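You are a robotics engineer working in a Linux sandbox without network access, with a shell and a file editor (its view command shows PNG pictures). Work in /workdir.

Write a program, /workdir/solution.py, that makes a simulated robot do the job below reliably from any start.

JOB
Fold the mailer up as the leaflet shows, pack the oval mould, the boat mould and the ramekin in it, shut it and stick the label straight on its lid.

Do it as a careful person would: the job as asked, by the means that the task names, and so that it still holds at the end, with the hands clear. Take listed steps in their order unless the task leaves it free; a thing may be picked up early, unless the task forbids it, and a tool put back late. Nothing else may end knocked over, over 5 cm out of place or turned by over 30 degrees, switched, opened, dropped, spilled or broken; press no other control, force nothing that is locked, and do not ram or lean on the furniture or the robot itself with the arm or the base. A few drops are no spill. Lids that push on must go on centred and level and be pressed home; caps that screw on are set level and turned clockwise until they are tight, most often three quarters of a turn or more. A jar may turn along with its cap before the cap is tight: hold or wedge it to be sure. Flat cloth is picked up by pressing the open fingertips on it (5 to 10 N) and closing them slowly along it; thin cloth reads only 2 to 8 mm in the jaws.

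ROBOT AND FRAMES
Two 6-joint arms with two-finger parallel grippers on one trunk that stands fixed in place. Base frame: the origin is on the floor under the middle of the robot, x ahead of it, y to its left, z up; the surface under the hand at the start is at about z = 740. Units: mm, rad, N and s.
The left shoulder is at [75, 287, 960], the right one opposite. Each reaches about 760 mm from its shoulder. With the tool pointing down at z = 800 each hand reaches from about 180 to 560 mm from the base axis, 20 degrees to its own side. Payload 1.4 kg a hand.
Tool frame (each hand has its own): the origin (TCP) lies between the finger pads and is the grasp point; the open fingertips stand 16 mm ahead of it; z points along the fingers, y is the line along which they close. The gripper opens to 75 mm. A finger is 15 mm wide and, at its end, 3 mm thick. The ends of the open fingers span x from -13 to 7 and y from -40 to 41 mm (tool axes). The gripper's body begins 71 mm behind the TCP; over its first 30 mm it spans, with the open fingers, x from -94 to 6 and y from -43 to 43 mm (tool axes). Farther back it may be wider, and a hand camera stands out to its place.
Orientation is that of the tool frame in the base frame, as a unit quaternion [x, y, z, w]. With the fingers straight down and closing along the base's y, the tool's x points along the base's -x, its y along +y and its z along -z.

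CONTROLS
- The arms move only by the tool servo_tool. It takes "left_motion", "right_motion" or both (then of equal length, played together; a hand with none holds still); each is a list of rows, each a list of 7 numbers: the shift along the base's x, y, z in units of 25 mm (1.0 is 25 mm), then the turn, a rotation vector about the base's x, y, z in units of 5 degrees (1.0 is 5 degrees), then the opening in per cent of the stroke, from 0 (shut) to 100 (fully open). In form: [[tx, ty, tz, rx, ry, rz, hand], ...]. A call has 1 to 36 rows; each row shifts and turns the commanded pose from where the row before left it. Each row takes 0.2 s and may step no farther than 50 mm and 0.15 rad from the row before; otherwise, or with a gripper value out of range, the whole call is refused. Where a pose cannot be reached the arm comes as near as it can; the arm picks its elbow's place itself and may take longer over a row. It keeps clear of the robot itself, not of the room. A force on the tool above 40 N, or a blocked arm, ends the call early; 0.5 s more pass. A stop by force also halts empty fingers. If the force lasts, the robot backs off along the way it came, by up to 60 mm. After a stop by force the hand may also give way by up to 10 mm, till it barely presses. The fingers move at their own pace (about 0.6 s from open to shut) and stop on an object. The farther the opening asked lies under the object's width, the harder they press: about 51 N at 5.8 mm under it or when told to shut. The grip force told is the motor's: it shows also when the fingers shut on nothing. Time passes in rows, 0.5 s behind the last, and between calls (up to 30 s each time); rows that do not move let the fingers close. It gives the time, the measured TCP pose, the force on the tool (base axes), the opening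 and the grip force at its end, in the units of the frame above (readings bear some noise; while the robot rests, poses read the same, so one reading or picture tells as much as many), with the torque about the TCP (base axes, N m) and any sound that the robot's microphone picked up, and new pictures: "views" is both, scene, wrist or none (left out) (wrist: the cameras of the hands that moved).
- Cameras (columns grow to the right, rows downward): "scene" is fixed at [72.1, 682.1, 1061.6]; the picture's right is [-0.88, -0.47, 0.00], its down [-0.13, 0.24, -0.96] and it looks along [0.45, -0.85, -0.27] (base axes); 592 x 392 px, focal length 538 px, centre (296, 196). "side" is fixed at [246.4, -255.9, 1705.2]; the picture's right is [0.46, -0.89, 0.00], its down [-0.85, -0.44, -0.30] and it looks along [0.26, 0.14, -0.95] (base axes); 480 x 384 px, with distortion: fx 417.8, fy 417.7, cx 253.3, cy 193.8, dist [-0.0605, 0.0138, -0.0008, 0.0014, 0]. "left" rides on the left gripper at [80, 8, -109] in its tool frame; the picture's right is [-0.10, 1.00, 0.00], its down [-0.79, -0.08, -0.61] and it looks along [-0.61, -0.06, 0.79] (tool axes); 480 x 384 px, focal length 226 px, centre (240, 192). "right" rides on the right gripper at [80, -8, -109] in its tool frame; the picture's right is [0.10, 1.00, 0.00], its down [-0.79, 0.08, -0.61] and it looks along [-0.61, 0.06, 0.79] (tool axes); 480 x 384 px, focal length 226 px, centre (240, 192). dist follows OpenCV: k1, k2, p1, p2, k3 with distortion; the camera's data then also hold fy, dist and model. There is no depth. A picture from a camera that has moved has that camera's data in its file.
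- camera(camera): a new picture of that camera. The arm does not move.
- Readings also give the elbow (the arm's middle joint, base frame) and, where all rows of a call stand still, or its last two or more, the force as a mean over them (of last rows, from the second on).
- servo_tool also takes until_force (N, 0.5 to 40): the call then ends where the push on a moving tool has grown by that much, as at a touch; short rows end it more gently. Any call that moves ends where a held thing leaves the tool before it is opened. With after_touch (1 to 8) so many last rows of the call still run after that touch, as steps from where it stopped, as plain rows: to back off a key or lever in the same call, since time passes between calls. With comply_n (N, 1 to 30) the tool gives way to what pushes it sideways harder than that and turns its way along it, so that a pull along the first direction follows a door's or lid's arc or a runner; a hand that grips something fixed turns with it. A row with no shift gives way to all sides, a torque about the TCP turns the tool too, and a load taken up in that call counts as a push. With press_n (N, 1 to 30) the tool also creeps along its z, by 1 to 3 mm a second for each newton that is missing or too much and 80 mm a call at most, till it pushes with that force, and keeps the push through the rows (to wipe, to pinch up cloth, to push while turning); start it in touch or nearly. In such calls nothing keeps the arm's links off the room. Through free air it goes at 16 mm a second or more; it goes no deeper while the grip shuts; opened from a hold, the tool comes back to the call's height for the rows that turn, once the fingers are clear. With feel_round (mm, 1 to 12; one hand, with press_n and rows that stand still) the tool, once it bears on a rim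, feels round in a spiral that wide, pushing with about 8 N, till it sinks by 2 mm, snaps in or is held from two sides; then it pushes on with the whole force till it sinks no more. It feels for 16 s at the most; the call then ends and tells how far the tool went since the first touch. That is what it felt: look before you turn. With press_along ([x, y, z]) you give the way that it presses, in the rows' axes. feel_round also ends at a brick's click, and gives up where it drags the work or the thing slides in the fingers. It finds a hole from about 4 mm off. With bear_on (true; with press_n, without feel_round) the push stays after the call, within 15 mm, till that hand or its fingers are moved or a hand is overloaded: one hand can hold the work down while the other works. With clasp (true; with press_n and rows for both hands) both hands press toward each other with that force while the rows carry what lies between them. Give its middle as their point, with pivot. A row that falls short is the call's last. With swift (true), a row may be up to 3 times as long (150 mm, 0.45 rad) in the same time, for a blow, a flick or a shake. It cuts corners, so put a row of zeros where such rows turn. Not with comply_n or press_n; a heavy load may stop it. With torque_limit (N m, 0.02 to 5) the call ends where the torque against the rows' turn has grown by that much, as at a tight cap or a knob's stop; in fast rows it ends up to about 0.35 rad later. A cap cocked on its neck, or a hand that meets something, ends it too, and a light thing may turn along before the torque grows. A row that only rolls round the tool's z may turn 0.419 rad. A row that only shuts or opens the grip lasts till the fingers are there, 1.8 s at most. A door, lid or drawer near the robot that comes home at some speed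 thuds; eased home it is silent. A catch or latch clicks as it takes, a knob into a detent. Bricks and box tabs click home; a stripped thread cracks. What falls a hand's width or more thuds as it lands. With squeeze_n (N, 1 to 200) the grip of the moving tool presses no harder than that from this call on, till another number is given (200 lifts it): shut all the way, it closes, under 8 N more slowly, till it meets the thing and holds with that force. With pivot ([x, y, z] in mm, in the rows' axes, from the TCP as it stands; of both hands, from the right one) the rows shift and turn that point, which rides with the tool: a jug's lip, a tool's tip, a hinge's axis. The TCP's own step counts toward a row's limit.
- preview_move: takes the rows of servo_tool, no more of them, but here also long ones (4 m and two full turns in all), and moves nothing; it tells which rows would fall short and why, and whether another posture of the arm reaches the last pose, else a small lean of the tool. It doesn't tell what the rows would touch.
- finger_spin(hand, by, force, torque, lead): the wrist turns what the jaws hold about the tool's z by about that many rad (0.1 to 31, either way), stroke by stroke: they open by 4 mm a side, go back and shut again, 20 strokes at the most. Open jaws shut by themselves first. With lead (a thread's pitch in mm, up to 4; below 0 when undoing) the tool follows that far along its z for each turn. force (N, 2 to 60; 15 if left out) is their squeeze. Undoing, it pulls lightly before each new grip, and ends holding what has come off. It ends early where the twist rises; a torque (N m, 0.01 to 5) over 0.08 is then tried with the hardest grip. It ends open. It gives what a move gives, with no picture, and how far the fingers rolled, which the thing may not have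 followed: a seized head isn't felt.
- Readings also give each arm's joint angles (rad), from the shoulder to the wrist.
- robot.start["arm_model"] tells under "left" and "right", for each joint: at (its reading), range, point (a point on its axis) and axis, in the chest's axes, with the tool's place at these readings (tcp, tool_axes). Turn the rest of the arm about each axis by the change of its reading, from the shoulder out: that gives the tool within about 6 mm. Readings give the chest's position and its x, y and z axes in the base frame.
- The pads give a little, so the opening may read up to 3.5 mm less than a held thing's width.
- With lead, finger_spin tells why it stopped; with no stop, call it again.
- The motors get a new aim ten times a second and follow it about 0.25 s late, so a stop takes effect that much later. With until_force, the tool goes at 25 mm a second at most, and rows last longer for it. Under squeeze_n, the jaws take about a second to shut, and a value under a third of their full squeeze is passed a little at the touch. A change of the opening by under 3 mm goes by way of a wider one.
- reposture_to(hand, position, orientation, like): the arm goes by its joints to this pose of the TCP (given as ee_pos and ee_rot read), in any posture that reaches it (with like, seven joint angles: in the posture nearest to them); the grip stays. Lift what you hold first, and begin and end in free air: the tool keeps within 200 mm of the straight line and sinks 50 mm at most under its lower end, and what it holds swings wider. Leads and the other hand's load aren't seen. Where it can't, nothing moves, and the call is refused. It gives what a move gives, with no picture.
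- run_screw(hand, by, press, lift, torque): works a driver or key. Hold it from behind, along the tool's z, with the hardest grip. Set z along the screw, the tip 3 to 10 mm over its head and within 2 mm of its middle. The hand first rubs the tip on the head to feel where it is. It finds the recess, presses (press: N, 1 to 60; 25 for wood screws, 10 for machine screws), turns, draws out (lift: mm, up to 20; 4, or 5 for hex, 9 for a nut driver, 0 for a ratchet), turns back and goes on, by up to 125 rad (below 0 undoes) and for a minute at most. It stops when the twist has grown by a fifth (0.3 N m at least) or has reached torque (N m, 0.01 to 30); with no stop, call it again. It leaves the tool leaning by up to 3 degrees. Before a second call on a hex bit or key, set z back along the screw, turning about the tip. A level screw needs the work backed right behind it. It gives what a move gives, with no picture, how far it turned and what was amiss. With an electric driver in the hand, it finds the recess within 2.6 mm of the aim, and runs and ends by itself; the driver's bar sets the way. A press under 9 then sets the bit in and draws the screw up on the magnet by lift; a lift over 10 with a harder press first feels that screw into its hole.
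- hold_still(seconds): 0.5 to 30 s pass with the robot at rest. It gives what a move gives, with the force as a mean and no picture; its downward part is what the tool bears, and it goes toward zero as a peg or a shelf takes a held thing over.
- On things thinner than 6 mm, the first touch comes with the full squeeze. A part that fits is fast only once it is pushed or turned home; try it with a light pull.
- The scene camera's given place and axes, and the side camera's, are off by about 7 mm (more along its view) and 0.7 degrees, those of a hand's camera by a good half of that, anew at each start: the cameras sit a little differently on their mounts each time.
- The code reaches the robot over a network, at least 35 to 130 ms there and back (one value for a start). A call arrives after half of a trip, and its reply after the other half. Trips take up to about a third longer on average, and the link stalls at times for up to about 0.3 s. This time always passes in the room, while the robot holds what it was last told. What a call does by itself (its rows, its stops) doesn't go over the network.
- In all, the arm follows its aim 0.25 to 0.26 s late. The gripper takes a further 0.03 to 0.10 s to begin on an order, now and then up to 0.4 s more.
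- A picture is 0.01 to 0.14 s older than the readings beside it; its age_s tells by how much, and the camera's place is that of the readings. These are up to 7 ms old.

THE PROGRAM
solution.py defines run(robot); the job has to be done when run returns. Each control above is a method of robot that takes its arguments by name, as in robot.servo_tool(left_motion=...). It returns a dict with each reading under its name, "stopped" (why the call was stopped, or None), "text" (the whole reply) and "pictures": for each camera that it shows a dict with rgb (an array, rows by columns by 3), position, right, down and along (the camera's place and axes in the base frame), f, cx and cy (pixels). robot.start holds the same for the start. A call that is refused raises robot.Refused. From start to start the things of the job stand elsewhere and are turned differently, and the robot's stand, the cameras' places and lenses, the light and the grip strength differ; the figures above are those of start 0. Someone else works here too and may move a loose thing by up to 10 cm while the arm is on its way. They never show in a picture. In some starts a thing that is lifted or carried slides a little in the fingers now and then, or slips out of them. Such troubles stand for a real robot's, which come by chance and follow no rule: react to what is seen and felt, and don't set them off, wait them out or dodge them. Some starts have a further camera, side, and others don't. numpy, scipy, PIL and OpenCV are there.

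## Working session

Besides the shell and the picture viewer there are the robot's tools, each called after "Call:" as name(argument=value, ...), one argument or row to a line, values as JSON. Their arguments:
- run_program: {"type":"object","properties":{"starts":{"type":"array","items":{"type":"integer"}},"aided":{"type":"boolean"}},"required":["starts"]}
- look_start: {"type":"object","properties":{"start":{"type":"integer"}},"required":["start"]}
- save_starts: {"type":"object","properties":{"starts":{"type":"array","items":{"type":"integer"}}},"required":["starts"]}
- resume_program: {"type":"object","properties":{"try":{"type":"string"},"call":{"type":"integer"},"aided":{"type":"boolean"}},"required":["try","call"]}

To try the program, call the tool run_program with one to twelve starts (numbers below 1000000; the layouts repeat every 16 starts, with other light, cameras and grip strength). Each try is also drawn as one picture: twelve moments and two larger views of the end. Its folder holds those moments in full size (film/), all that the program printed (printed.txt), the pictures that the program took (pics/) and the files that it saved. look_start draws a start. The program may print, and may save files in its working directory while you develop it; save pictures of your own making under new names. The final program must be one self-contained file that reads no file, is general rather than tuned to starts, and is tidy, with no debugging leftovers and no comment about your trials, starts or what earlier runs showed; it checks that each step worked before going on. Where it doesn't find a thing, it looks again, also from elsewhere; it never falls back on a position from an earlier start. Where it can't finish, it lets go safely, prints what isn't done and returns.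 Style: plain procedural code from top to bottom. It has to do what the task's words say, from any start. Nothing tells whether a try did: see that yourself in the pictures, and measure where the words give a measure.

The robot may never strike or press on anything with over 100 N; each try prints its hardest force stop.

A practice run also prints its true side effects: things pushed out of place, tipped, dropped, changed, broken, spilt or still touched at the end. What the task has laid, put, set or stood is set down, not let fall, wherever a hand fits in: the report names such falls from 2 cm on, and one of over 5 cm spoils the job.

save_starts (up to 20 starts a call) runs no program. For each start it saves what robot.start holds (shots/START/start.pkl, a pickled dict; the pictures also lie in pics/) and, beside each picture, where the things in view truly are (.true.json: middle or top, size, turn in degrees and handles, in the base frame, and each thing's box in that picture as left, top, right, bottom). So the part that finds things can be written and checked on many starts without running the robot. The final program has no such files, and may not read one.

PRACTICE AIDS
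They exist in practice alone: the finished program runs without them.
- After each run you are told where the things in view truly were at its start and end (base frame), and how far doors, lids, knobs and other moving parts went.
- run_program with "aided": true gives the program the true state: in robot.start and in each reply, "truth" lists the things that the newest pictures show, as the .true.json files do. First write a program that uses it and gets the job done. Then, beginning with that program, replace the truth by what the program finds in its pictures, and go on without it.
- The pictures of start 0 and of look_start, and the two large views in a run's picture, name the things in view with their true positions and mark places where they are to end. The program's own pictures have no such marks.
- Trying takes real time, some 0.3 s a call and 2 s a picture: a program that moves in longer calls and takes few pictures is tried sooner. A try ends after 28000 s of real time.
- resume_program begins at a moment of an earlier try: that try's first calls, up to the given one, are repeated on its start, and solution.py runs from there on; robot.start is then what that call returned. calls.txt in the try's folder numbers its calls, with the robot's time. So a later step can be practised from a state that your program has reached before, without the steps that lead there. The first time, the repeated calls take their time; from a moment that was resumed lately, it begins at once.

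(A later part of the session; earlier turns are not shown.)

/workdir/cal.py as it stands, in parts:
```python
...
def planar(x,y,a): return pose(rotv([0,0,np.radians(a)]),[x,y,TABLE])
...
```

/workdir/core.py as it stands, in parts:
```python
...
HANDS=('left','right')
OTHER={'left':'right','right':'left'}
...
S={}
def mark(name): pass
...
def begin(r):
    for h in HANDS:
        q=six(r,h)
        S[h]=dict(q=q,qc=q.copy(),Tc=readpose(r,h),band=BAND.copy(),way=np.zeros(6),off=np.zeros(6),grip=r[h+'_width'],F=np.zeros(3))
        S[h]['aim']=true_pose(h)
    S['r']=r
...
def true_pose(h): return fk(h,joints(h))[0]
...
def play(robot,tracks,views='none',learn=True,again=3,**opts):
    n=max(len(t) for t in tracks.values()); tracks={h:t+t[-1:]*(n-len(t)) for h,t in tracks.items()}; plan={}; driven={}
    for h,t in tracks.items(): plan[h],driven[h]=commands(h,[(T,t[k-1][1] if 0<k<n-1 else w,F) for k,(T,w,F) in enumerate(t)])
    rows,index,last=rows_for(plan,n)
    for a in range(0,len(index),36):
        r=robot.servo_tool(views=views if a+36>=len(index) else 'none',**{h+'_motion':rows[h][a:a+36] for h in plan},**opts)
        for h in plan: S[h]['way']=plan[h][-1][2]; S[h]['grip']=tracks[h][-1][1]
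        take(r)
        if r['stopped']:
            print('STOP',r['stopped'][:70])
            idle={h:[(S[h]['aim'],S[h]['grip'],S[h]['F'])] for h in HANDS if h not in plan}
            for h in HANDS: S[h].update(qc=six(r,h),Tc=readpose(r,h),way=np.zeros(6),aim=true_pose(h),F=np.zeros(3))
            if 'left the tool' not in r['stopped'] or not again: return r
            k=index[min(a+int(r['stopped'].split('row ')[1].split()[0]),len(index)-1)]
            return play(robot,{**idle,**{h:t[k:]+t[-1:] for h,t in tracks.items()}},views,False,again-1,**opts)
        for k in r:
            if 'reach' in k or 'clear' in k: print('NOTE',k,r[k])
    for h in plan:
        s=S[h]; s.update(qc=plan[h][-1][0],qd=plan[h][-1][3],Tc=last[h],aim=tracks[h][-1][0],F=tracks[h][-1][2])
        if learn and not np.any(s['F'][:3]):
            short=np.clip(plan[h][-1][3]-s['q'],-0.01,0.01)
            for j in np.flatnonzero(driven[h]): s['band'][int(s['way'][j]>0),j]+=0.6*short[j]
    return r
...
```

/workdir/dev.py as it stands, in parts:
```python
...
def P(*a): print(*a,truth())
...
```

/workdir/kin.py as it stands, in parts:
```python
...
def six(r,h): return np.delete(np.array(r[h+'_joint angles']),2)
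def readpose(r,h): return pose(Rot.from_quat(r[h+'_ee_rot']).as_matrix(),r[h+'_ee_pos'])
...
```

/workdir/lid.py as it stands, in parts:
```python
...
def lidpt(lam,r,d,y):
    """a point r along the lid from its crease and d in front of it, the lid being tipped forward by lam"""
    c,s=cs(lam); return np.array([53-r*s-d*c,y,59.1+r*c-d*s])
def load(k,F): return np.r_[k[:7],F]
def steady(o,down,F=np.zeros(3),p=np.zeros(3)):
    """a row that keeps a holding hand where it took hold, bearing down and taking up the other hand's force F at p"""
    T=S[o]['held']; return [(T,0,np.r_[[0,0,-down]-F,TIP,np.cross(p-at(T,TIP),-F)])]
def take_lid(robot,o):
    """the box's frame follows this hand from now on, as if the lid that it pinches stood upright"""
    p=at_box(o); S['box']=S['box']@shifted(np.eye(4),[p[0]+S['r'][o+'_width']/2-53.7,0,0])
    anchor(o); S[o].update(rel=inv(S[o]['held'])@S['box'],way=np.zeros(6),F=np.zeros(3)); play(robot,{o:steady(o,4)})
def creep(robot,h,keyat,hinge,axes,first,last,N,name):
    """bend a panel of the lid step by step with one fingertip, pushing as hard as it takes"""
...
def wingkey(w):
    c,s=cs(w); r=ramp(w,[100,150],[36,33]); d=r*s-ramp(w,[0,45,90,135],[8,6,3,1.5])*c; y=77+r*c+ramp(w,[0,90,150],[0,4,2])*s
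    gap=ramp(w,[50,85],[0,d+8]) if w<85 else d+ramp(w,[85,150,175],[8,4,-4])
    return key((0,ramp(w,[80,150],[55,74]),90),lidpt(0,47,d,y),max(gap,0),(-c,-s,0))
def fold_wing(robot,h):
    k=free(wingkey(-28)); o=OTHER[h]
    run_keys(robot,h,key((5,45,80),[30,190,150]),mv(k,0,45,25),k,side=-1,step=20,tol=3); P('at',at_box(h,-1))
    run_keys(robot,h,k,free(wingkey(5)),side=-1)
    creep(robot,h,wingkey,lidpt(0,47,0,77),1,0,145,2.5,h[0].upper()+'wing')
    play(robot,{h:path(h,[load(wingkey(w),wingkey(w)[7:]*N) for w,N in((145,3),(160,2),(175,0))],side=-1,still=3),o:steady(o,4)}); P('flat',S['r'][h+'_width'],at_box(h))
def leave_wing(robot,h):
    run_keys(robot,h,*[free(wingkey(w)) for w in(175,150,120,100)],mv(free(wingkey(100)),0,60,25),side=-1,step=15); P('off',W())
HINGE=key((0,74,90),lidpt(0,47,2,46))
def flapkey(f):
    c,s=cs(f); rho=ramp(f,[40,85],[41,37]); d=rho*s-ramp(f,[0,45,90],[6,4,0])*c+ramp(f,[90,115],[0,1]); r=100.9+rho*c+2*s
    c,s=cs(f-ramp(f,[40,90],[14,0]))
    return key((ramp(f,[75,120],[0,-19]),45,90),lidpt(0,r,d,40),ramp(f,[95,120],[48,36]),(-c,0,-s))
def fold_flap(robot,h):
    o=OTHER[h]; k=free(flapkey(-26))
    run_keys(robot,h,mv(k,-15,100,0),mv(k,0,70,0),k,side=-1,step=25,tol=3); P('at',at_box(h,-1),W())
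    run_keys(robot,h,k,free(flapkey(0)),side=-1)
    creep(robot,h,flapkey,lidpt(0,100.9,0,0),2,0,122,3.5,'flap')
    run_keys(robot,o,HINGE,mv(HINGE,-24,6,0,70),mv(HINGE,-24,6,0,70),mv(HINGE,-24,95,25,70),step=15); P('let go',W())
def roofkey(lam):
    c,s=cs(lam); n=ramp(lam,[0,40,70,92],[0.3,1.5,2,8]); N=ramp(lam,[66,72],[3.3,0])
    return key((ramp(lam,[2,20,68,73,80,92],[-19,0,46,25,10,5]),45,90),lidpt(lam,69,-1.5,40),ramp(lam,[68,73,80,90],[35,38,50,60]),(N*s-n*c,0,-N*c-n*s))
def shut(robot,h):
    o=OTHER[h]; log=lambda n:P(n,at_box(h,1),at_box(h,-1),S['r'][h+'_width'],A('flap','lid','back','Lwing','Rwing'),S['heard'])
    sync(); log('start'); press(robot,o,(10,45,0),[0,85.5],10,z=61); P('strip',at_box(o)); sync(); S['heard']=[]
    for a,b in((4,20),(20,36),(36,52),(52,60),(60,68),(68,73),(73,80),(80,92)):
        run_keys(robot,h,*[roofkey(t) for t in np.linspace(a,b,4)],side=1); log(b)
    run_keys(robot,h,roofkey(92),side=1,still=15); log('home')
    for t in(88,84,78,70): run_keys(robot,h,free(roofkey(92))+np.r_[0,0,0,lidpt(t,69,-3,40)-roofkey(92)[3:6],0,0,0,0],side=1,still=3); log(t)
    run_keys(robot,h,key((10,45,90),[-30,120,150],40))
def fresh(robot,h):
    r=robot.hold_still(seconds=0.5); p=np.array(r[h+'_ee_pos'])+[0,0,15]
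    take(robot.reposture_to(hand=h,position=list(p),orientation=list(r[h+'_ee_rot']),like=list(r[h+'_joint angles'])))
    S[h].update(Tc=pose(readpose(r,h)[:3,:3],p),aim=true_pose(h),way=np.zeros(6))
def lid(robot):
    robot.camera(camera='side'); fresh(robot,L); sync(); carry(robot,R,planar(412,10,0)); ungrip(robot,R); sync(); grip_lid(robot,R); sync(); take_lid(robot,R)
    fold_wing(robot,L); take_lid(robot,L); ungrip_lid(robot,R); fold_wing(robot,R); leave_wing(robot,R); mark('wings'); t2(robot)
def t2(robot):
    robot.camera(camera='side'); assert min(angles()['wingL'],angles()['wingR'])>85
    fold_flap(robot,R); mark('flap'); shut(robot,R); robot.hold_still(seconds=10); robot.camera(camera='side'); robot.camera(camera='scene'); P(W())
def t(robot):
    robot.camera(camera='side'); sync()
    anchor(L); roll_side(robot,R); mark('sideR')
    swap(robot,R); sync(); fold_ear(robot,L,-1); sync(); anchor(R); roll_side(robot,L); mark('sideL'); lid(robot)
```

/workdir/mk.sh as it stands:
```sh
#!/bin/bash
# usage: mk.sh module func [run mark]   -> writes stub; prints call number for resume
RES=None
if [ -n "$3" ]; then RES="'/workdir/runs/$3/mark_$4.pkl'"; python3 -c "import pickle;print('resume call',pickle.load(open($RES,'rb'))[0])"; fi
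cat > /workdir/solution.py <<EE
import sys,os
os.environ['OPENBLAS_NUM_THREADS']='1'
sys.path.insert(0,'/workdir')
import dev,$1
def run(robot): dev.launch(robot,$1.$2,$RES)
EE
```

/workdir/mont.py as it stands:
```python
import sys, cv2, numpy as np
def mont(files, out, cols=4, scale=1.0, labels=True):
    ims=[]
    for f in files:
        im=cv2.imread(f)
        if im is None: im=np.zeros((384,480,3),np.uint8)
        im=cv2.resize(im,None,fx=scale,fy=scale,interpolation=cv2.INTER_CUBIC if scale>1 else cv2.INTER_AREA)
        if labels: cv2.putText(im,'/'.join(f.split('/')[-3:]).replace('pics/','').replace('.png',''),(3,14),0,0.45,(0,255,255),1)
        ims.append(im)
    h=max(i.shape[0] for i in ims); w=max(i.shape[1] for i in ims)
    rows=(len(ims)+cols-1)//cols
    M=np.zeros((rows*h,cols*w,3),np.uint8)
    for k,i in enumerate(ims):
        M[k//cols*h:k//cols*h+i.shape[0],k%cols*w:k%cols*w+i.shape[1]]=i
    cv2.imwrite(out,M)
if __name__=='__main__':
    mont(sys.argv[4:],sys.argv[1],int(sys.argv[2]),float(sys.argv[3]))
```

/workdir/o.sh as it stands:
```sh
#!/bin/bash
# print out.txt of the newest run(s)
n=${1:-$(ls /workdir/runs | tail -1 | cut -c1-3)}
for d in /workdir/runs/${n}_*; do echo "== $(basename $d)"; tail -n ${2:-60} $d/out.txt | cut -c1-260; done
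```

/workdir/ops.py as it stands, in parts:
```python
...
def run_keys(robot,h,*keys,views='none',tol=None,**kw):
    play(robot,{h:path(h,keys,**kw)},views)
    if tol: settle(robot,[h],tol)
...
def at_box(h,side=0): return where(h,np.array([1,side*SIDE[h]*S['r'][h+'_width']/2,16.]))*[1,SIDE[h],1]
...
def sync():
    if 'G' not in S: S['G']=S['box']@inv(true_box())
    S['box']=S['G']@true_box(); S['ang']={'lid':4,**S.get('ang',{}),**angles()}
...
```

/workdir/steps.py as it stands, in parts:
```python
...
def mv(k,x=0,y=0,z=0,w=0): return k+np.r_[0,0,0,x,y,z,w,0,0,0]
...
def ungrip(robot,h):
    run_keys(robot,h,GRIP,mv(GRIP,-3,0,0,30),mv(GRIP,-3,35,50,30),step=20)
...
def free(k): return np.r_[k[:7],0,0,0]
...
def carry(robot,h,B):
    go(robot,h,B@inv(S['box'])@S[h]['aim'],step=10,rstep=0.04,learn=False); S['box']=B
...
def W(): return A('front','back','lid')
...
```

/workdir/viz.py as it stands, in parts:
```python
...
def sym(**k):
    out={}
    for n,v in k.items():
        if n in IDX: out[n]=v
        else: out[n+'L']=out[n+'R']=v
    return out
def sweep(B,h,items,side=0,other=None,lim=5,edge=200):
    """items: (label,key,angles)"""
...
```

View /tmp/m.png

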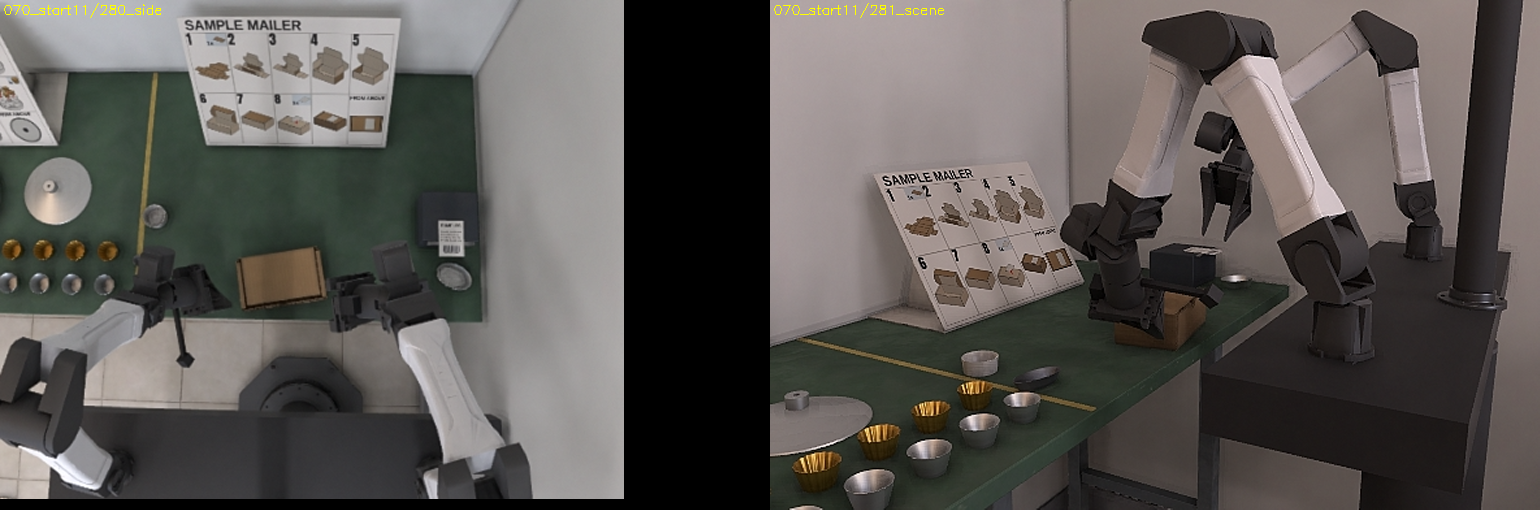

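```bash
cd /workdir && cat devlog.py; ls runs/070_start11 | head -20; sed -n 213,220p runs/070_start11/calls.txt | cut -c1-250
```

```text
import pickle, copy
class Proxy:
    def __init__(s,robot,state=None):
        s._r=robot; s.start=robot.start; s.Refused=robot.Refused; s._f=open('log.pkl','wb'); s.n=0; s.known={}; s.tag=''; s.last=robot.start
        s._dump('start',{},robot.start)
    def _dump(s,name,kw,r):
        s.known.update({a['name']:a for a in r.get('truth') or []})
        pickle.dump(dict(n=s.n,name=name,kw=kw,r=r,tag=s.tag),s._f); s._f.flush()
    def __getattr__(s,name):
        f=getattr(s._r,name)
        def call(**kw):
            r=f(**kw); s.n+=1; s._dump(name,kw,r); s.last=r; return r
        return call
def load(path):
    out=[]
    with open(path+'/log.pkl','rb') as f:
        while True:
            try: out.append(pickle.load(f))
            except EOFError: return out
calls.txt
film
film.png
log.pkl
mark_end.pkl
mark_flap.pkl
mark_wings.pkl
out.txt
pics
printed.txt
solution.py
213 424.2 s servo_tool
214 425.6 s servo_tool
215 427.4 s servo_tool
216 429.2 s servo_tool
217 431.1 s servo_tool
218 433.1 s servo_tool
219 434.1 s servo_tool
220 435.8 s servo_tool
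```

```bash
cd /workdir && cat > t1.py <<'E'
import devlog,pickle
from lid import *
lg=devlog.load('runs/070_start11'); S.update(pickle.load(open('runs/070_start11/mark_end.pkl','rb'))[1])
for e in lg:
    if 206<=e['n']+152<=222 or 206<=e['n']<=222:
        r=e['r']
        if 'left_ee_pos' not in r: continue
        S[L]['q']=six(r,L); print(e['n'],at_box(L),r['left_ft_force'],r['right_ft_force'],r['right_width'],r['right_grip_force'],(r['stopped'] or '')[:200],len(e['kw'].get('left_motion',[])))
E
python3 t1.py
```

```text
206 [ 50.3  51.  108.3] [-0.2, 0.7, 2.1] [-6.9, -1.4, 3.0] 36.3 5.7  3
207 [ 44.1  51.8 105.9] [-3.3, -0.2, -0.2] [-0.8, -0.8, 1.6] 35.4 1.1 stopped in row 5 (right hand): the held thing left the tool; the commanded pose is now the measured one 16
208 [ 40.5 146.4 130.1] [-3.8, -2.2, 1.6] [-6.7, -2.9, 5.5] 35.7 2.4  12
209 [-4.7 84.3 65.7] [1.6, 1.3, 1.8] [-6.5, -3.8, 6.2] 35.7 2.8  18
210 [-1.1 85.4 69.1] [3.8, -0.7, -2.4] [-6.2, -3.0, 6.3] 35.7 2.2  1
211 [ 1.5 86.1 73.2] [5.4, -0.5, -2.3] [-6.8, -3.9, 5.5] 35.7 2.4  1
212 [ 1.2 86.6 73.1] [5.6, -1.3, -0.5] [-5.6, -2.9, 6.5] 35.7 2.3  1
213 [-2.3 84.2 58.7] [0.4, 0.5, 14.8] [-5.9, -3.5, 6.0] 35.8 2.3  7
214 [-1.7 82.5 60.8] [-0.2, 0.6, 1.8] [-6.7, -2.0, 1.1] 35.1 0.8 stopped in row 4 (right hand): the held thing left the tool; the commanded pose is now the measured one 0
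215 [ 0.5 88.1 59.6] [0.0, -3.2, 3.9] [5.7, 2.5, 6.0] 35.2 3.0  6
216 [ 0.8 89.1 59.2] [-0.2, -2.4, 4.2] [2.8, 2.5, 5.4] 35.3 4.7  0
217 [  1.1 106.9  44.1] [-0.2, 0.3, 1.3] [5.3, 3.2, 0.2] 35.2 3.3  0
218 [  0.8 106.1  44.2] [-0.1, 0.0, 0.2] [-0.7, 0.3, 0.8] 34.8 1.5 stopped in row 5 (right hand): the held thing left the tool; the commanded pose is now the measured one 0
219 [-11.2 103.7  27.7] [0.3, 1.0, 1.9] [4.4, 1.8, -3.7] 34.5 0.6  2
220 [-12.  103.9  27.3] [-1.0, 0.7, 2.5] [1.5, -1.3, 7.8] 34.2 0.1  0
221 [-12.2 103.7  27.5] [-0.4, 0.2, 2.4] [-4.5, -2.0, 3.7] 38.2 0.1  0
222 [-12.2 103.7  27.5] [0.3, 0.0, 2.2] [-6.9, -3.7, 9.4] 50.3 0.0  0
```

```bash
cd /workdir && cat > t1.py <<'E'
import numpy as np
from scipy.optimize import minimize
t=np.linspace(0,2*np.pi,90,endpoint=False); D=np.c_[np.cos(t),np.sin(t)]
def outl(a,b,x,y,th):
    c,s=np.cos(th),np.sin(th); return (D*[a,b])@np.array([[c,s],[-s,c]])+[x,y]
def gap(U,V): return ((V@D.T).min(0)-(U@D.T).max(0)).max()
def rect(x0,x1,y0,y1): return np.array([[x0,y0],[x1,y0],[x1,y1],[x0,y1]],float)
def cl(v,yo,yb):
    O=outl(40.5,27,*v[:3]);B=outl(41,17,*v[3:6]);R=outl(26,26,v[6],v[7],0); out=[gap(O,B),gap(O,R),gap(B,R)]
    for U in(O,B,R): out+=[50-U[:,0].max(),U[:,0].min()+46.5,79.9-abs(U[:,1]).max(),gap(U,rect(-36,22,yo,90)),gap(U,rect(-36,22,-90,-yb))]
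    return np.array(out)
rng=np.random.default_rng(0)
for yo,yb in((71,65),(65,71),(72,72)):
  for name,v0 in(('X',[-3,42,0,-3,-50,0,17,-10]),('V',[-3,40,.3,-3,-45,-.4,17,-5]),('alt',[18,-30,1.57,-24,12,1.57,19,44]),('side',[0,42,0,0,-5,0,17,-45]),('diag',[0,38,.5,0,-10,.5,17,-48]),('diag2',[0,38,-.5,0,-10,-.5,17,-48])):
    r=minimize(lambda v:-v[8],np.r_[v0,0],constraints=dict(type='ineq',fun=lambda v:cl(v,yo,yb)-v[8]),method='SLSQP',options=dict(maxiter=200,eps=1e-3))
    v=r.x.copy(); v[[2,5]]=np.degrees(v[[2,5]]); print(yo,yb,name,v.round(1))
E
python3 t1.py; python3 mont.py /tmp/m.png 3 1.0 runs/049_start11/{boat,ram,oval,label,label2,label3}.png
```

```text
71 65 X [ -5.5  40.8  15.6  -5.1 -44.1 -13.5  22.6  -6.6   1.4]
71 65 V [ -5.5  40.8  15.6  -5.1 -44.1 -13.5  22.6  -6.6   1.4]
71 65 alt [ 16.6 -23.9 116.4 -25.8  26.5  83.6  20.8  41.7   3.2]
71 65 side [ -5.7  42.2   8.6  -9.8  -8.3  31.2  23.4 -38.4   0.6]
71 65 diag [ -5.6  42.3   7.3  -7.7  -5.4  23.2  23.4 -38.4   0.6]
71 65 diag2 [ -5.7  42.2   8.6  -8.6  -6.7  27.2  23.4 -38.4   0.6]
65 71 X [ -5.7  34.4  17.9  -5.1 -50.1 -13.5  22.6 -12.6   1.4]
65 71 V [ -6.7  33.3  24.6  -5.7 -49.  -17.4  22.7 -12.6   1.3]
65 71 alt [ 16.6 -29.9 116.4 -25.8  20.5  83.6  20.8  35.7   3.2]
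65 71 side [ -5.5  36.4   4.6  -7.7 -11.4  23.2  23.4 -44.4   0.6]
65 71 diag [ -5.6  36.3   7.3  -7.7 -11.4  23.2  23.4 -44.4   0.6]
65 71 diag2 [ -5.7  36.2   8.6  -8.6 -12.7  27.2  23.4 -44.4   0.6]
72 72 X [ -3.9  40.6  13.9  -3.4 -50.3 -11.2  21.3  -9.7   2.7]
72 72 V [ 4.42000e+01 -6.20000e+01 -1.18320e+03 -2.77000e+01 -8.51000e+01
  1.33196e+04  1.76000e+01 -4.20000e+00 -2.22000e+01]
72 72 alt [ 18.  -27.9 102.8 -25.3  19.3  90.   19.8  41.7   4.2]
72 72 side [ -4.   41.9   4.7  -5.3  -6.3  19.2  21.9 -43.9   2.1]
72 72 diag [ -4.1  41.8   7.3  -4.9  -5.7  16.9  21.9 -43.9   2.1]
72 72 diag2 [ -4.   42.    3.3  -4.6  -5.4  15.2  21.9 -43.9   2.1]
```

View /tmp/m.png

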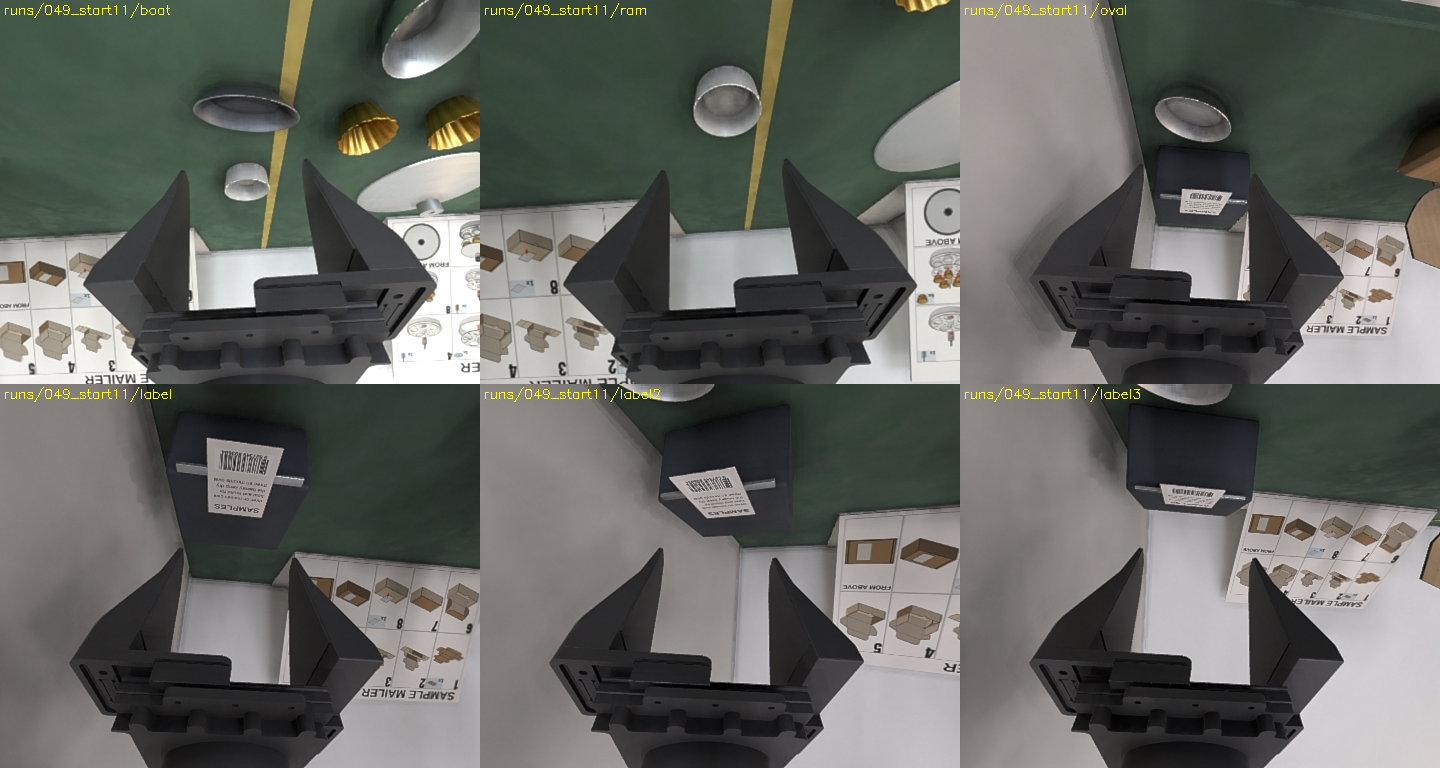

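```bash
cd /workdir
python3 - <<'E'
s=open('lid.py').read()
a=s.index('def leave_wing'); b=s.index('def fresh')
s=s[:a].replace(",side=-1,still=3),o:steady(o,4)}); P('flat',S['r'][h+'_width'],at_box(h))",",side=-1,still=2),o:steady(o,4)}); P('flat',S['r'][h+'_width'],at_box(h))").replace("a+17","a+20")+'''    run_keys(robot,h,*[free(wingkey(w)) for w in(175,150,120,100)],mv(free(wingkey(100)),0,60,25),side=-1,step=15); P('off',W())
TOP=key((2,35,90),lidpt(0,84,0,42))
def grip_top(robot,h):
    run_keys(robot,h,key((5,40,70),[30,170,210],60),mv(TOP,0,55,80,60),mv(TOP,w=60),step=20,tol=3)
    run_keys(robot,h,mv(TOP,w=60),mv(TOP,w=15),TOP,still=3); P('top',at_box(h),S['r'][h+'_width'],W()); sync(); take_lid(robot,h)
def ungrip_top(robot,h):
    k=np.r_[TOP[:3],at_box(h),0,0,0,0]
    run_keys(robot,h,k,mv(k,w=30),mv(k,0,55,80,30),key((5,40,70),[20,170,210],30),step=25)
def flappt(lam,f,rho,off,y):
    c,s=cs(f); return lidpt(lam,100.9+rho*c+off*s,rho*s-off*c,y)
def twistkey(lam,f,w=0,rho=14): return key((lam+f,25,90),flappt(lam,f,rho,0,25),w)
def fold_flap(robot,h):
    log=lambda n:P(n,at_box(h),S['r'][h+'_width'],A('flap','lid','back','Lwing','Rwing'))
    run_keys(robot,h,twistkey(0,0,50,85)+np.r_[0,0,0,0,35,0,0,0,0,0],twistkey(0,0,50),step=20,tol=2)
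    run_keys(robot,h,twistkey(0,0,50),twistkey(0,0,15),twistkey(0,0),still=3); log('pinch')
    for a,b in(((0,0),(-15,55)),((-15,55),(-34,112))):
        run_keys(robot,h,load(twistkey(*a),(0,0,-2)),load(twistkey(*b),(0,0,-2)),still=4); log(b)
    run_keys(robot,h,twistkey(-34,112),twistkey(-22,85),twistkey(-8,58)); log('back')
    run_keys(robot,h,twistkey(-8,58),twistkey(-8,58,30),twistkey(-8,58,30,75)+np.r_[0,0,0,0,28,0,0,0,0,0],step=15); log('off')
def closekey(lam,f,back,w,N,off=1.5):
    c,s=cs(lam+f); return key((back,45,90),flappt(lam,f,36,off,35),w,(-N*c,0,-N*s))
def rearkey(lam,back,w,N):
    k=key((back,45,90),lidpt(lam,66,-1.5,35),w,(0,0,-N)); return mv(k,-w*cs(back)[0],0,-w*cs(back)[1])
def shut(robot,h):
    log=lambda n:P(n,at_box(h,1),at_box(h,-1),S['r'][h+'_width'],A('flap','lid','back','Lwing','Rwing'),at_box(OTHER[h]))
    k=closekey(-8,58,0,60,0,12); S['heard']=[]
    run_keys(robot,h,mv(k,-15,15,35),k,side=-1,step=15,tol=2); log('at')
    keys=[k,closekey(-8,60,0,60,0.5),closekey(-4,85,0,55,1.7),closekey(5,105,0,48,2.8),closekey(18,119,0,42,3.5),closekey(34,120,14,41,3.6),closekey(50,120,30,41,3.6),closekey(60,120,39,41,3.6),closekey(67,115,45,41,3.3),rearkey(72,11,48,2),rearkey(82,6,60,3),rearkey(93,5,62,8)]
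    for a,b in zip(keys,keys[1:]): run_keys(robot,h,a,b,side=-1,step=6); log('close')
    run_keys(robot,h,rearkey(85,5,62,0),rearkey(60,5,62,0),key((10,45,90),[-60,130,150],40),side=-1,step=15); log(S['heard'])
STRIP=key((10,33,0),[0,84.5,61])
def hold_strip(robot,h):
    run_keys(robot,h,key((15,40,0),[-20,170,150]),mv(STRIP,0,25,45),mv(STRIP,z=9),step=20,tol=2)
    run_keys(robot,h,mv(STRIP,z=9),mv(STRIP,z=-1),load(mv(STRIP,z=-1),(0,-2,-10)),step=4,still=2); P('strip',at_box(h))
'''+s[b:s.index('def lid(')]+'''def lid(robot):
    robot.camera(camera='side'); fresh(robot,L); sync(); carry(robot,R,planar(412,10,0)); ungrip(robot,R); sync(); wings(robot)
def wings(robot):
    grip_top(robot,R); fold_wing(robot,L); sync(); grip_top(robot,L); ungrip_top(robot,R); fold_wing(robot,R); ungrip_top(robot,L); mark('wings'); t2(robot)
def t2(robot):
    robot.camera(camera='side'); sync(); assert min(S['ang']['wingL'],S['ang']['wingR'])>85
    hold_strip(robot,L); sync(); fold_flap(robot,R); mark('flap'); shut(robot,R); run_keys(robot,L,STRIP,mv(STRIP,0,40,60),step=20); mark('shut'); robot.hold_still(seconds=10); robot.camera(camera='side'); robot.camera(camera='scene'); P(W())
'''+s[s.index('def t(robot)'):]
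open('lid.py','w').write(s)
s=open('core.py').read()
s=s.replace("""            for h in HANDS: S[h].update(qc=six(r,h),Tc=readpose(r,h),way=np.zeros(6),aim=true_pose(h),F=np.zeros(3))
""","""            for h in HANDS:
                S[h].update(qc=six(r,h),Tc=readpose(r,h))
                if h in plan or not np.any(S[h]['F'][:3]): S[h].update(way=np.zeros(6),aim=true_pose(h),F=np.zeros(3))
""")
open('core.py','w').write(s)
E
./mk.sh lid lid 065_start11 sideL
```

```text
resume call 152
```

Call:
resume_program(
  try="065_start11",
  call=152,
  aided=true,
)

```text
start 11: the program ran to its end; ended at 481 s after 81 calls; force stops 1, the hardest at 40 N; side effects: none; picture: runs/071_start11/film.png
truly, at the start (base frame, mm): mailer middle [427.0, -25.0, 741.0], turned -90.0 degrees; oval mould middle [450.0, -374.0, 749.0], turned -26.0 degrees; mailer inside top [431.0, -25.0, 743.0], turned -90.0 degrees; boat mould middle [470.0, 304.0, 748.0], turned 167.0 degrees; ramekin middle [577.0, 300.0, 751.0], turned 129.0 degrees; label middle [524.0, -355.0, 815.0], turned -90.0 degrees; mailer right front ear middle [348.0, -132.0, 741.0], turned to -0.0 degrees (shut 90.0, open 0.0); mailer left front ear middle [348.0, 83.0, 741.0], turned to -0.0 degrees (shut 90.0, open 0.0); mailer right wall top middle [427.0, -174.0, 741.0], turned to -0.0 degrees (shut 90.0, open 0.0); mailer right outer wall middle [427.0, -142.0, 741.0], turned to -0.0 degrees (shut 90.0, open 0.0); mailer right inner wall middle [427.0, -206.0, 741.0], turned to -0.0 degrees (shut 90.0, open 0.0); mailer left wall top middle [427.0, 125.0, 741.0], turned to -0.0 degrees (shut 90.0, open 0.0); mailer left outer wall middle [427.0, 93.0, 741.0], turned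 to -0.0 degrees (shut 90.0, open 0.0); mailer left inner wall middle [427.0, 157.0, 741.0], turned to -0.0 degrees (shut 90.0, open 0.0); mailer front wall middle [347.0, -24.0, 741.0], turned to -0.0 degrees (shut 90.0, open 0.0); mailer right back ear middle [506.0, -132.0, 741.0], turned to 0.0 degrees (shut 90.0, open 0.0)
truly, at the end (base frame, mm): mailer middle [362.0, 3.0, 741.0], turned -96.0 degrees; oval mould middle [450.0, -374.0, 749.0], turned -26.0 degrees; mailer inside top [366.0, 3.0, 743.0], turned -96.0 degrees; boat mould middle [470.0, 304.0, 748.0], turned 167.0 degrees; ramekin middle [577.0, 300.0, 751.0], turned 129.0 degrees; label middle [524.0, -355.0, 815.0], turned -90.0 degrees; mailer left lid wing middle [368.0, 79.0, 816.0], turned to 92.0 degrees (shut 90.0, open 0.0); mailer left wall top middle [371.0, 88.0, 799.0], turned to 94.1 degrees (shut 90.0, open 0.0); mailer left outer wall middle [372.0, 91.0, 771.0], turned to 89.6 degrees (shut 90.0, open 0.0); mailer right lid wing middle [352.0, -72.0, 816.0], turned to 92.1 degrees (shut 90.0, open 0.0); mailer left inner wall middle [371.0, 84.0, 771.0], turned to 85.2 degrees (shut 90.0, open 0.0); mailer left front ear middle [343.0, 91.0, 769.0], turned to 89.5 degrees (shut 90.0, open 0.0); mailer right wall top middle [353.0, -82.0, 799.0], turned to 94.3 degrees (shut 90.0, open 0.0); mailer lid middle [374.0, 2.0, 832.0], turned to 48.3 degrees (shut 90.0, open 0.0); mailer tuck flap middle [311.0, 9.0, 861.0], turned to 47.2 degrees (shut 90.0, open 0.0); mailer right back ear middle [381.0, -85.0, 769.0], turned to 89.5 degrees (shut 90.0, open 0.0)
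truly, parts that move: mailer right front ear turns from 90 (shut) to 0 (open) degrees: -0 at the start, -0 to -0 on the way, -0 at the end; mailer left front ear turns from 90 (shut) to 0 (open) degrees: -0 at the start, -0 to 90.1 on the way, 89.5 at the end; mailer right wall top turns from 90 (shut) to 0 (open) degrees: -0 at the start, -0 to 94.6 on the way, 94.3 at the end; mailer right outer wall turns from 90 (shut) to 0 (open) degrees: -0 at the start, -0 to 89.5 on the way, 89.5 at the end; mailer right inner wall turns from 90 (shut) to 0 (open) degrees: -0 at the start, -0 to 85 on the way, 85 at the end; mailer left wall top turns from 90 (shut) to 0 (open) degrees: -0 at the start, -0 to 94.8 on the way, 94.1 at the end; mailer left outer wall turns from 90 (shut) to 0 (open) degrees: -0 at the start, -0 to 90.5 on the way, 89.6 at the end; mailer left inner wall turns from 90 (shut) to 0 (open) degrees: -0 at the start, -0 to 85.3 on the way, 85.2 at the end
```

```bash
cd /workdir && ./o.sh "" 100 | cut -c1-190
```

```text
== 071_start11
162 top [ 52.6  41.  143.4] 2.3 front~90.8 back~? lid=5.2 Lbear=89 Lfear=89 Linner=84 Louter=90 Ltop=95 Rtop=94 lid=5 @[403.0, 16.0, 742.0] 2 t0
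165 at [ 77.9 108.1 107.7] Rbear=89 @[403.0, 16.0, 742.0] 2 t0
166 creep 5 r 39 N 2.5 [ 57.8 115.9 106.1] Lwing=2.7 lid=5.1 Lwing=3 @[403.0, 16.0, 742.0] 2 t0
167 creep 26 r 37 N 2.5 [ 42.4 112.6 105.7] Lwing=18.0 lid=4.9 Lwing=18 @[402.0, 15.0, 741.0] 3 t0
168 creep 39 r 33 N 2.5 [ 35.7 104.7 106.1] Lwing=36.8 lid=4.8 Lwing=37 @[402.0, 15.0, 741.0] 3 t0
169 creep 58 r 33 N 2.8 [ 26.5  97.  105.3] Lwing=59.8 lid=4.6 Lwing=60 @[402.0, 15.0, 741.0] 3 t0
170 creep 83 r 37 N 2.5 [ 17.2  85.3 104.8] Lwing=82.8 lid=4.4 Lwing=83 @[401.0, 15.0, 741.0] 3 t0
171 creep 105 r 36 N 2.5 [ 18.   71.  105.6] Lwing=104.0 lid=4.4 Lwing=104 @[402.0, 15.0, 741.0] 2 t0
172 creep 128 r 32 N 2.5 [ 26.6  59.5 106.7] Lwing=125.6 lid=4.5 Lwing=126 back=87 @[402.0, 15.0, 741.0] 2 t0
173 creep 155 r 32 N 2.5 [ 38.4  49.  108. ] Lwing=149.2 lid=4.5 Lwing=149 @[403.0, 15.0, 741.0] 2 t0
174 flat 5.9 [ 53.3  46.3 108.7] Lwing=172 lid=3 @[403.0, 14.0, 741.0] 2 t0
175 off front~90.8 back=89.2 lid=2.0 Lwing=92 back=89 @[401.0, 14.0, 742.0] 3 t0
179 top [ 51.1  42.7 144.1] 2.3 front~90.8 back=89.2 lid=2.3 Rinner=85 @[402.0, 14.0, 742.0] 3 t0
185 at [ 76.4 108.5 107. ] Router=90 @[403.0, 14.0, 741.0] 3 t0
186 creep 4 r 39 N 2.5 [ 58.6 115.7 105.6] Rwing=3.3 lid=2.2 Rwing=3 @[403.0, 14.0, 741.0] 3 t0
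187 creep 26 r 37 N 2.5 [ 42.9 112.2 105.7] Rwing=18.4 lid=2.0 Rwing=18 @[402.0, 15.0, 741.0] 2 t0
188 creep 41 r 35 N 2.5 [ 33.6 106.4 104.9] Rwing=38.3 lid=1.9 Rwing=38 @[401.0, 15.0, 741.0] 2 t0
189 creep 60 r 34 N 2.6 [ 25.3  96.7 105. ] Rwing=61.6 lid=1.9 Rwing=62 @[401.0, 15.0, 741.0] 2 t0
190 creep 83 r 36 N 2.5 [ 18.1  84.9 106.1] Rwing=84.5 lid=2.0 Rwing=84 @[402.0, 14.0, 742.0] 3 t0
191 creep 108 r 34 N 2.5 [ 19.3  69.7 105.9] Rwing=106.3 lid=2.2 Rwing=106 @[403.0, 14.0, 742.0] 3 t0
192 creep 133 r 31 N 2.5 [ 29.4  57.6 107.6] Rwing=129.8 lid=2.2 Rwing=130 @[403.0, 14.0, 741.0] 3 t0
193 creep 154 r 32 N 2.5 [ 37.7  49.4 107.4] Rwing=148.0 lid=2.4 Rwing=148 @[403.0, 14.0, 741.0] 3 t0
194 flat 6.2 [ 53.6  45.5 107.1] Rwing=172 @[404.0, 15.0, 742.0] 2 t0
195 off front~90.8 back~89.5 lid=1.7 Rwing=92 lid=2 @[402.0, 14.0, 741.0] 2 t0
196 MARK wings
203 strip [-0.7 83.7 60. ] front=91 @[401.0, 15.0, 741.0] 4 t0
203 UNREACH right 12 [467. -23. 929.]
209 pinch [ 51.6  24.8 174.6] 2.1 flap=-0.1 lid=-0.1 back~89.7 Lwing=92.1 Rwing=92.3 lid=-0 @[401.0, 15.0, 741.0] 4 t0
210 (-15, 55) [ 61.2  24.4 171.9] 2.1 flap=46.7 lid=-3.4 back~89.7 Lwing=92.1 Rwing=92.3 flap=47 lid=-3 @[402.0, 15.0, 741.0] 4 t0
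211 (-34, 112) [ 91.4  21.1 148.5] 2.1 flap=107.2 lid=-23.7 back~89.7 Lwing=92.1 Rwing=92.3 flap=107 lid=-24 @[405.0, 14.0, 741.0] 6 t0
212 back [ 54.5  26.2 170.9] 2.1 flap=55.2 lid=-0.2 back~89.7 Lwing=92.1 Rwing=92.3 flap=55 lid=-0 @[403.0, 13.0, 741.0] 5 t0
213 off [ 11.6  48.7 222.1] 29.9 flap=56.3 lid=-5.7 back=85.0 Lwing=92.1 Rwing~92.3 back=85 lid=-6 @[403.0, 13.0, 741.0] 5 t0
213 MARK flap
217 at [107.3  33.6 192.7] [ 47.7  33.8 192.5] 59.6 flap=56.3 lid=-5.6 back~85.0 Lwing=92.1 Rwing=92.3 [ 0.1 81.  60.3]  @[403.0, 13.0, 741.0] 5 t0
218 close [100.   34.9 180.8] [ 40.4  34.7 180.9] 59.6 flap=64.0 lid=-0.6 back~85.0 Lwing=92.1 Rwing=92.3 [ 0.1 81.  60.3] flap=64 lid=-1 @[403.0, 13.0, 741.0] 5 t0
219 close [ 78.1  35.5 167.5] [ 23.6  35.4 167.7] 54.5 flap=73.3 lid=8.8 back~85.0 Lwing=92.1 Rwing=92.3 [ 0.1 81.  60.3] flap=73 lid=9 @[403.0, 13.0, 741.0] 5 t0
220 close [ 63.6  34.5 161.7] [ 15.   34.3 159.9] 48.6 flap=76.5 lid=14.1 back~85.0 Lwing=92.1 Rwing=92.3 [-0.  80.8 60.4] flap=76 lid=14 @[403.0, 13.0, 741.0] 5 t0
221 close [ 63.1  30.4 160.5] [ 21.   29.8 155.6] 42.3 flap=57.1 lid=17.9 back~85.0 Lwing=92.1 Rwing=92.3 [ 0.4 80.7 60.5] flap=57 lid=18 @[403.0, 13.0, 741.0] 5 t0
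222 close [ 62.7  30.5 177.3] [ 26.4  28.2 159.7] 40.4 flap=57.0 lid=13.8 back~85.0 Lwing=92.1 Rwing=92.3 [ 0.4 80.7 60.5] lid=14 @[403.0, 13.0, 741.0] 5 t0
223 close [ 54.9  31.1 190.1] [ 26.7  27.2 161.1] 40.6 flap=61.3 lid=12.6 back~85.0 Lwing=92.1 Rwing=92.3 [ 0.4 80.7 60.5] flap=61 @[403.0, 13.0, 741.0] 5 t0
224 close [ 49.7  32.1 194.9] [ 28.6  26.5 161.1] 40.2 flap=77.5 lid=10.6 back~85.0 Lwing=92.1 Rwing=92.3 [ 0.4 80.7 60.5] flap=78 lid=11 @[403.0, 13.0, 741.0] 5 t0
225 close [ 36.4  33.3 193.2] [ 19.7  26.9 157.4] 40.1 flap=80.3 lid=15.7 back~85.0 Lwing=92.1 Rwing=92.3 [ 0.4 80.7 60.5] flap=80 lid=16 @[403.0, 13.0, 741.0] 5 t0
226 STOP stopped in row 9 (right hand): the force on the tool passed its limit 
226 close [ 43.8  20.5 135.5] [  0.5  18.5 117.3] 47.0 flap=56.0 lid=46.6 back~85.0 Lwing=92.1 Rwing=92.2 [ 0.5 79.3 61.3] flap=56 lid=47 @[403.0, 13.0, 741.0] 5 t0
227 close [ 1.9 32.  85. ] [-56.9  31.5  74.7] 59.7 flap~56.0 lid=82.4 back=91.3 Lwing=92.1 Rwing=92.2 [ 0.1 78.3 62.7] back=91 lid=82 @[376.0, 3.0, 747.0] -7 t12
228 close [-4.2 33.5 76.8] [-65.1  33.2  66.9] 61.7 flap~56.0 lid=86.1 back=91.3 Lwing=92.0 Rwing=92.2 [ 0.1 78.3 62.7] lid=86 @[366.0, 0.0, 745.0] -6 t13
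229 [] [ -6.7 127.2 182.3] [-45.  126.9 172.1] 39.7 flap~56.0 lid=48.3 back=91.3 Lwing=92.0 Rwing=92.1 [ 0.3 78.5 62.5] lid=48 @[362.0, 3.0, 741.0] -6 t0
230 MARK shut
233 front~91.2 back~91.3 lid=48.3 flap=47 @[362.0, 3.0, 741.0] -6 t0
233 MARK end
233 END real 174 cpu 5 sim None
```

```bash
cd /workdir
cat > t1.py <<'E'
from lid import *
import viz
base=viz.sym(front=90,back=88,outer=90,top=95,inner=85,fear=90,bear=90,wing=92)
for x in (400,):
  for out,Y in((25,25),(15,10),(10,0)):
    print(x,out,Y)
    items=[((lam,f),key((lam+f,out,90),flappt(lam,f,16,0,Y),3),{**base,'lid':lam+2,'flap':f}) for lam,f in((0,0),(-15,55),(-34,112),(-40,125),(-50,135),(-45,135),(-55,145),(0,80),(5,80))]
    viz.sweep(planar(x,10,0),R,items,other=STRIP,lim=6,edge=354)
E
python3 t1.py
```

```text
400 25 25
(0, 0): f-/flap=-1 f+/flap=0  LR 
(-15, 55): f-/flap=-0 f+/flap=0  LR 
(-34, 112): f-/flap=-0 f+/flap=0  LR 
(-40, 125): f-/flap=-0 f+/flap=0  LR 
(-50, 135): f-/flap=-0 f+/flap=0 f+/lid=5  LR 
(-45, 135): UNREACH 15 q=[ 43.  54. 127. -88. 108. -90.] f+/flap=-0 f-/flap=0 j5/front=4 j5/topR=4 f+/lid=5 j5/innerR=6  LR 
(-55, 145): UNREACH 17 q=[ 42.  57. 124. -88. 107. -90.] j5/front=-9 j5/innerR=-6 j5/fearR=-5 j5/topR=-5 j5/outerR=-4 f+/flap=-0 f-/flap=0 l4/outerR=1 l4/front=2 f+/lid=2 l4/topR=4 l4/fearR=4 l4/innerR=5  LR 
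(0, 80): f-/flap=-0 f+/flap=0  LR 
(5, 80): f-/flap=-0 f+/flap=0  LR 
400 15 10
(0, 0): f-/flap=-1 f+/flap=1  LR 
(-15, 55): f-/flap=-0 f+/flap=0  LR 
(-34, 112): f-/flap=-0 f+/flap=0  LR f+/body=24
(-40, 125): f-/flap=-0 f+/flap=0  LR 
(-50, 135): f-/flap=-0 f+/flap=0 f+/lid=5  LR 
(-45, 135): f+/flap=-0 f-/flap=0 f+/lid=5  LR 
(-55, 145): j5/front=-4 f+/flap=-0 f-/flap=0 l4/front=1 f+/lid=3  LR 
(0, 80): f-/flap=-0 f+/flap=0  LR 
(5, 80): f-/flap=-0 f+/flap=0  LR 
400 10 0
(0, 0): UNREACH 11 q=[ 39.  68.   8.  88.  82. -50.] f-/flap=-1 f+/flap=1  LR 
(-15, 55): UNREACH 413 q=[ 49. 118.   2.  88. 114. -45.] fore/front=-54 l4/base=-40 j4/innerL=-34 j4/fearL=-30 l4/front=-27 j4/outerL=-27 j4/front=-15 j5/base=-10 j5/front=-9 fore/base=-9 j4/base=-8 fore/innerL=-7 j4/bearL=-6 l4/innerL=-5 fore/fearL=-4 l4/fearL=-2 fore/outerL=-1 f-/flap=-0 f+/flap=0 j4/topL=1 l4/outerL=1 fore/topL=2 l4/table=-42 j5/table=-37 fore/table=-6 j4/table=-5 LR j4/f+=10 j4/f-=10 fore/f-=12 fore/f+=14
(-34, 112): UNREACH 409 q=[ 55. 118.   2.  88. 145. -65.] j4/outerL=-31 j4/front=-28 j4/fearL=-27 fore/front=-24 j4/innerL=-23 l4/front=-20 fore/innerL=-18 l4/fearL=-18 l4/outerL=-17 fore/fearL=-16 fore/outerL=-15 l4/innerL=-12 j4/base=-8 l4/base=-7 fore/base=-6 fore/topL=-1 f-/flap=-0 f+/flap=0 j4/topL=1 l4/table=-13 fore/table=-6 j4/table=-5 j5/table=-1 LR f+/body=7 body/body=8 f-/body=13 j4/f+=14 j4/f-=16 body/f-=18
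(-40, 125): UNREACH 437 q=[ 54. 118.   2.  88. 144. -75.] j4/outerL=-37 j4/fearL=-34 j4/front=-30 j4/innerL=-30 fore/front=-29 l4/front=-25 l4/fearL=-18 l4/innerL=-18 fore/innerL=-18 l4/outerL=-17 fore/fearL=-16 fore/outerL=-15 l4/base=-12 fore/base=-9 j4/base=-8 fore/topL=-4 f-/flap=-0 f+/flap=0 j4/topL=1 l4/table=-18 fore/table=-6 j4/table=-5 j5/table=-3 LR f-/body=8 body/body=9 j4/f+=10 j4/f-=11 f+/body=12 body/f-=17 f+/f-=23 body/f+=25
(-50, 135): UNREACH 437 q=[ 53. 118.   2.  88. 142. -75.] j4/innerL=-43 j4/fearL=-43 j4/outerL=-41 fore/front=-39 l4/front=-36 j4/front=-29 l4/base=-21 l4/fearL=-18 fore/innerL=-18 l4/innerL=-18 l4/outerL=-17 fore/fearL=-16 fore/outerL=-15 fore/base=-9 j4/base=-8 fore/topL=-4 j4/bearL=-2 f-/flap=-0 f+/flap=0 j4/topL=0 j5/base=4 j5/front=4 f+/lid=6 l4/table=-27 j5/table=-13 fore/table=-6 j4/table=-5 LR body/body=10 j4/f+=10 j4/f-=10 f-/body=12 body/f-=15 body/f+=18 fore/f-=20 fore/f+=20 f+/f-=23 f+/body=24
(-45, 135): UNREACH 450 q=[ 54. 118.   2.  88. 145. -80.] j4/outerL=-40 j4/fearL=-37 j4/innerL=-33 fore/front=-32 j4/front=-30 l4/front=-28 l4/fearL=-18 fore/innerL=-18 l4/innerL=-18 l4/outerL=-17 fore/fearL=-16 fore/outerL=-15 l4/base=-14 fore/base=-8 j4/base=-8 fore/topL=-4 f+/flap=-0 f-/flap=0 j4/topL=0 f+/lid=6 l4/table=-20 fore/table=-6 j5/table=-5 j4/table=-5 LR body/body=9 j4/f+=10 j4/f-=10 f-/body=13 body/f-=14 body/f+=17 f+/f-=22 fore/f+=24 f-/f-=25 fore/f-=25
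(-55, 145): UNREACH 453 q=[ 53. 118.   2.  88. 142. -81.] j4/innerL=-44 j4/fearL=-43 j4/outerL=-42 fore/front=-41 l4/front=-38 j4/front=-28 l4/base=-23 l4/fearL=-18 fore/innerL=-18 l4/innerL=-18 l4/outerL=-17 fore/fearL=-16 fore/outerL=-15 fore/base=-9 j4/base=-8 j4/bearL=-5 fore/topL=-4 f+/flap=-0 f-/flap=0 j4/topL=1 j5/base=2 j5/front=3 f+/lid=3 l4/table=-29 j5/table=-15 fore/table=-6 j4/table=-5 LR body/f-=10 j4/f+=10 j4/f-=10 body/body=10 body/f+=12 fore/f+=19 fore/f-=19 f+/f-=21 f-/f-=25
(0, 80): UNREACH 387 q=[ 61. 118.   2.  88. 150. -55.] f-/flap=-0 f+/flap=0 j4/table=6 LR 
(5, 80): UNREACH 393 q=[ 64. 118.   2.  88. 157. -63.] f-/flap=-0 f+/flap=0  LR 
```

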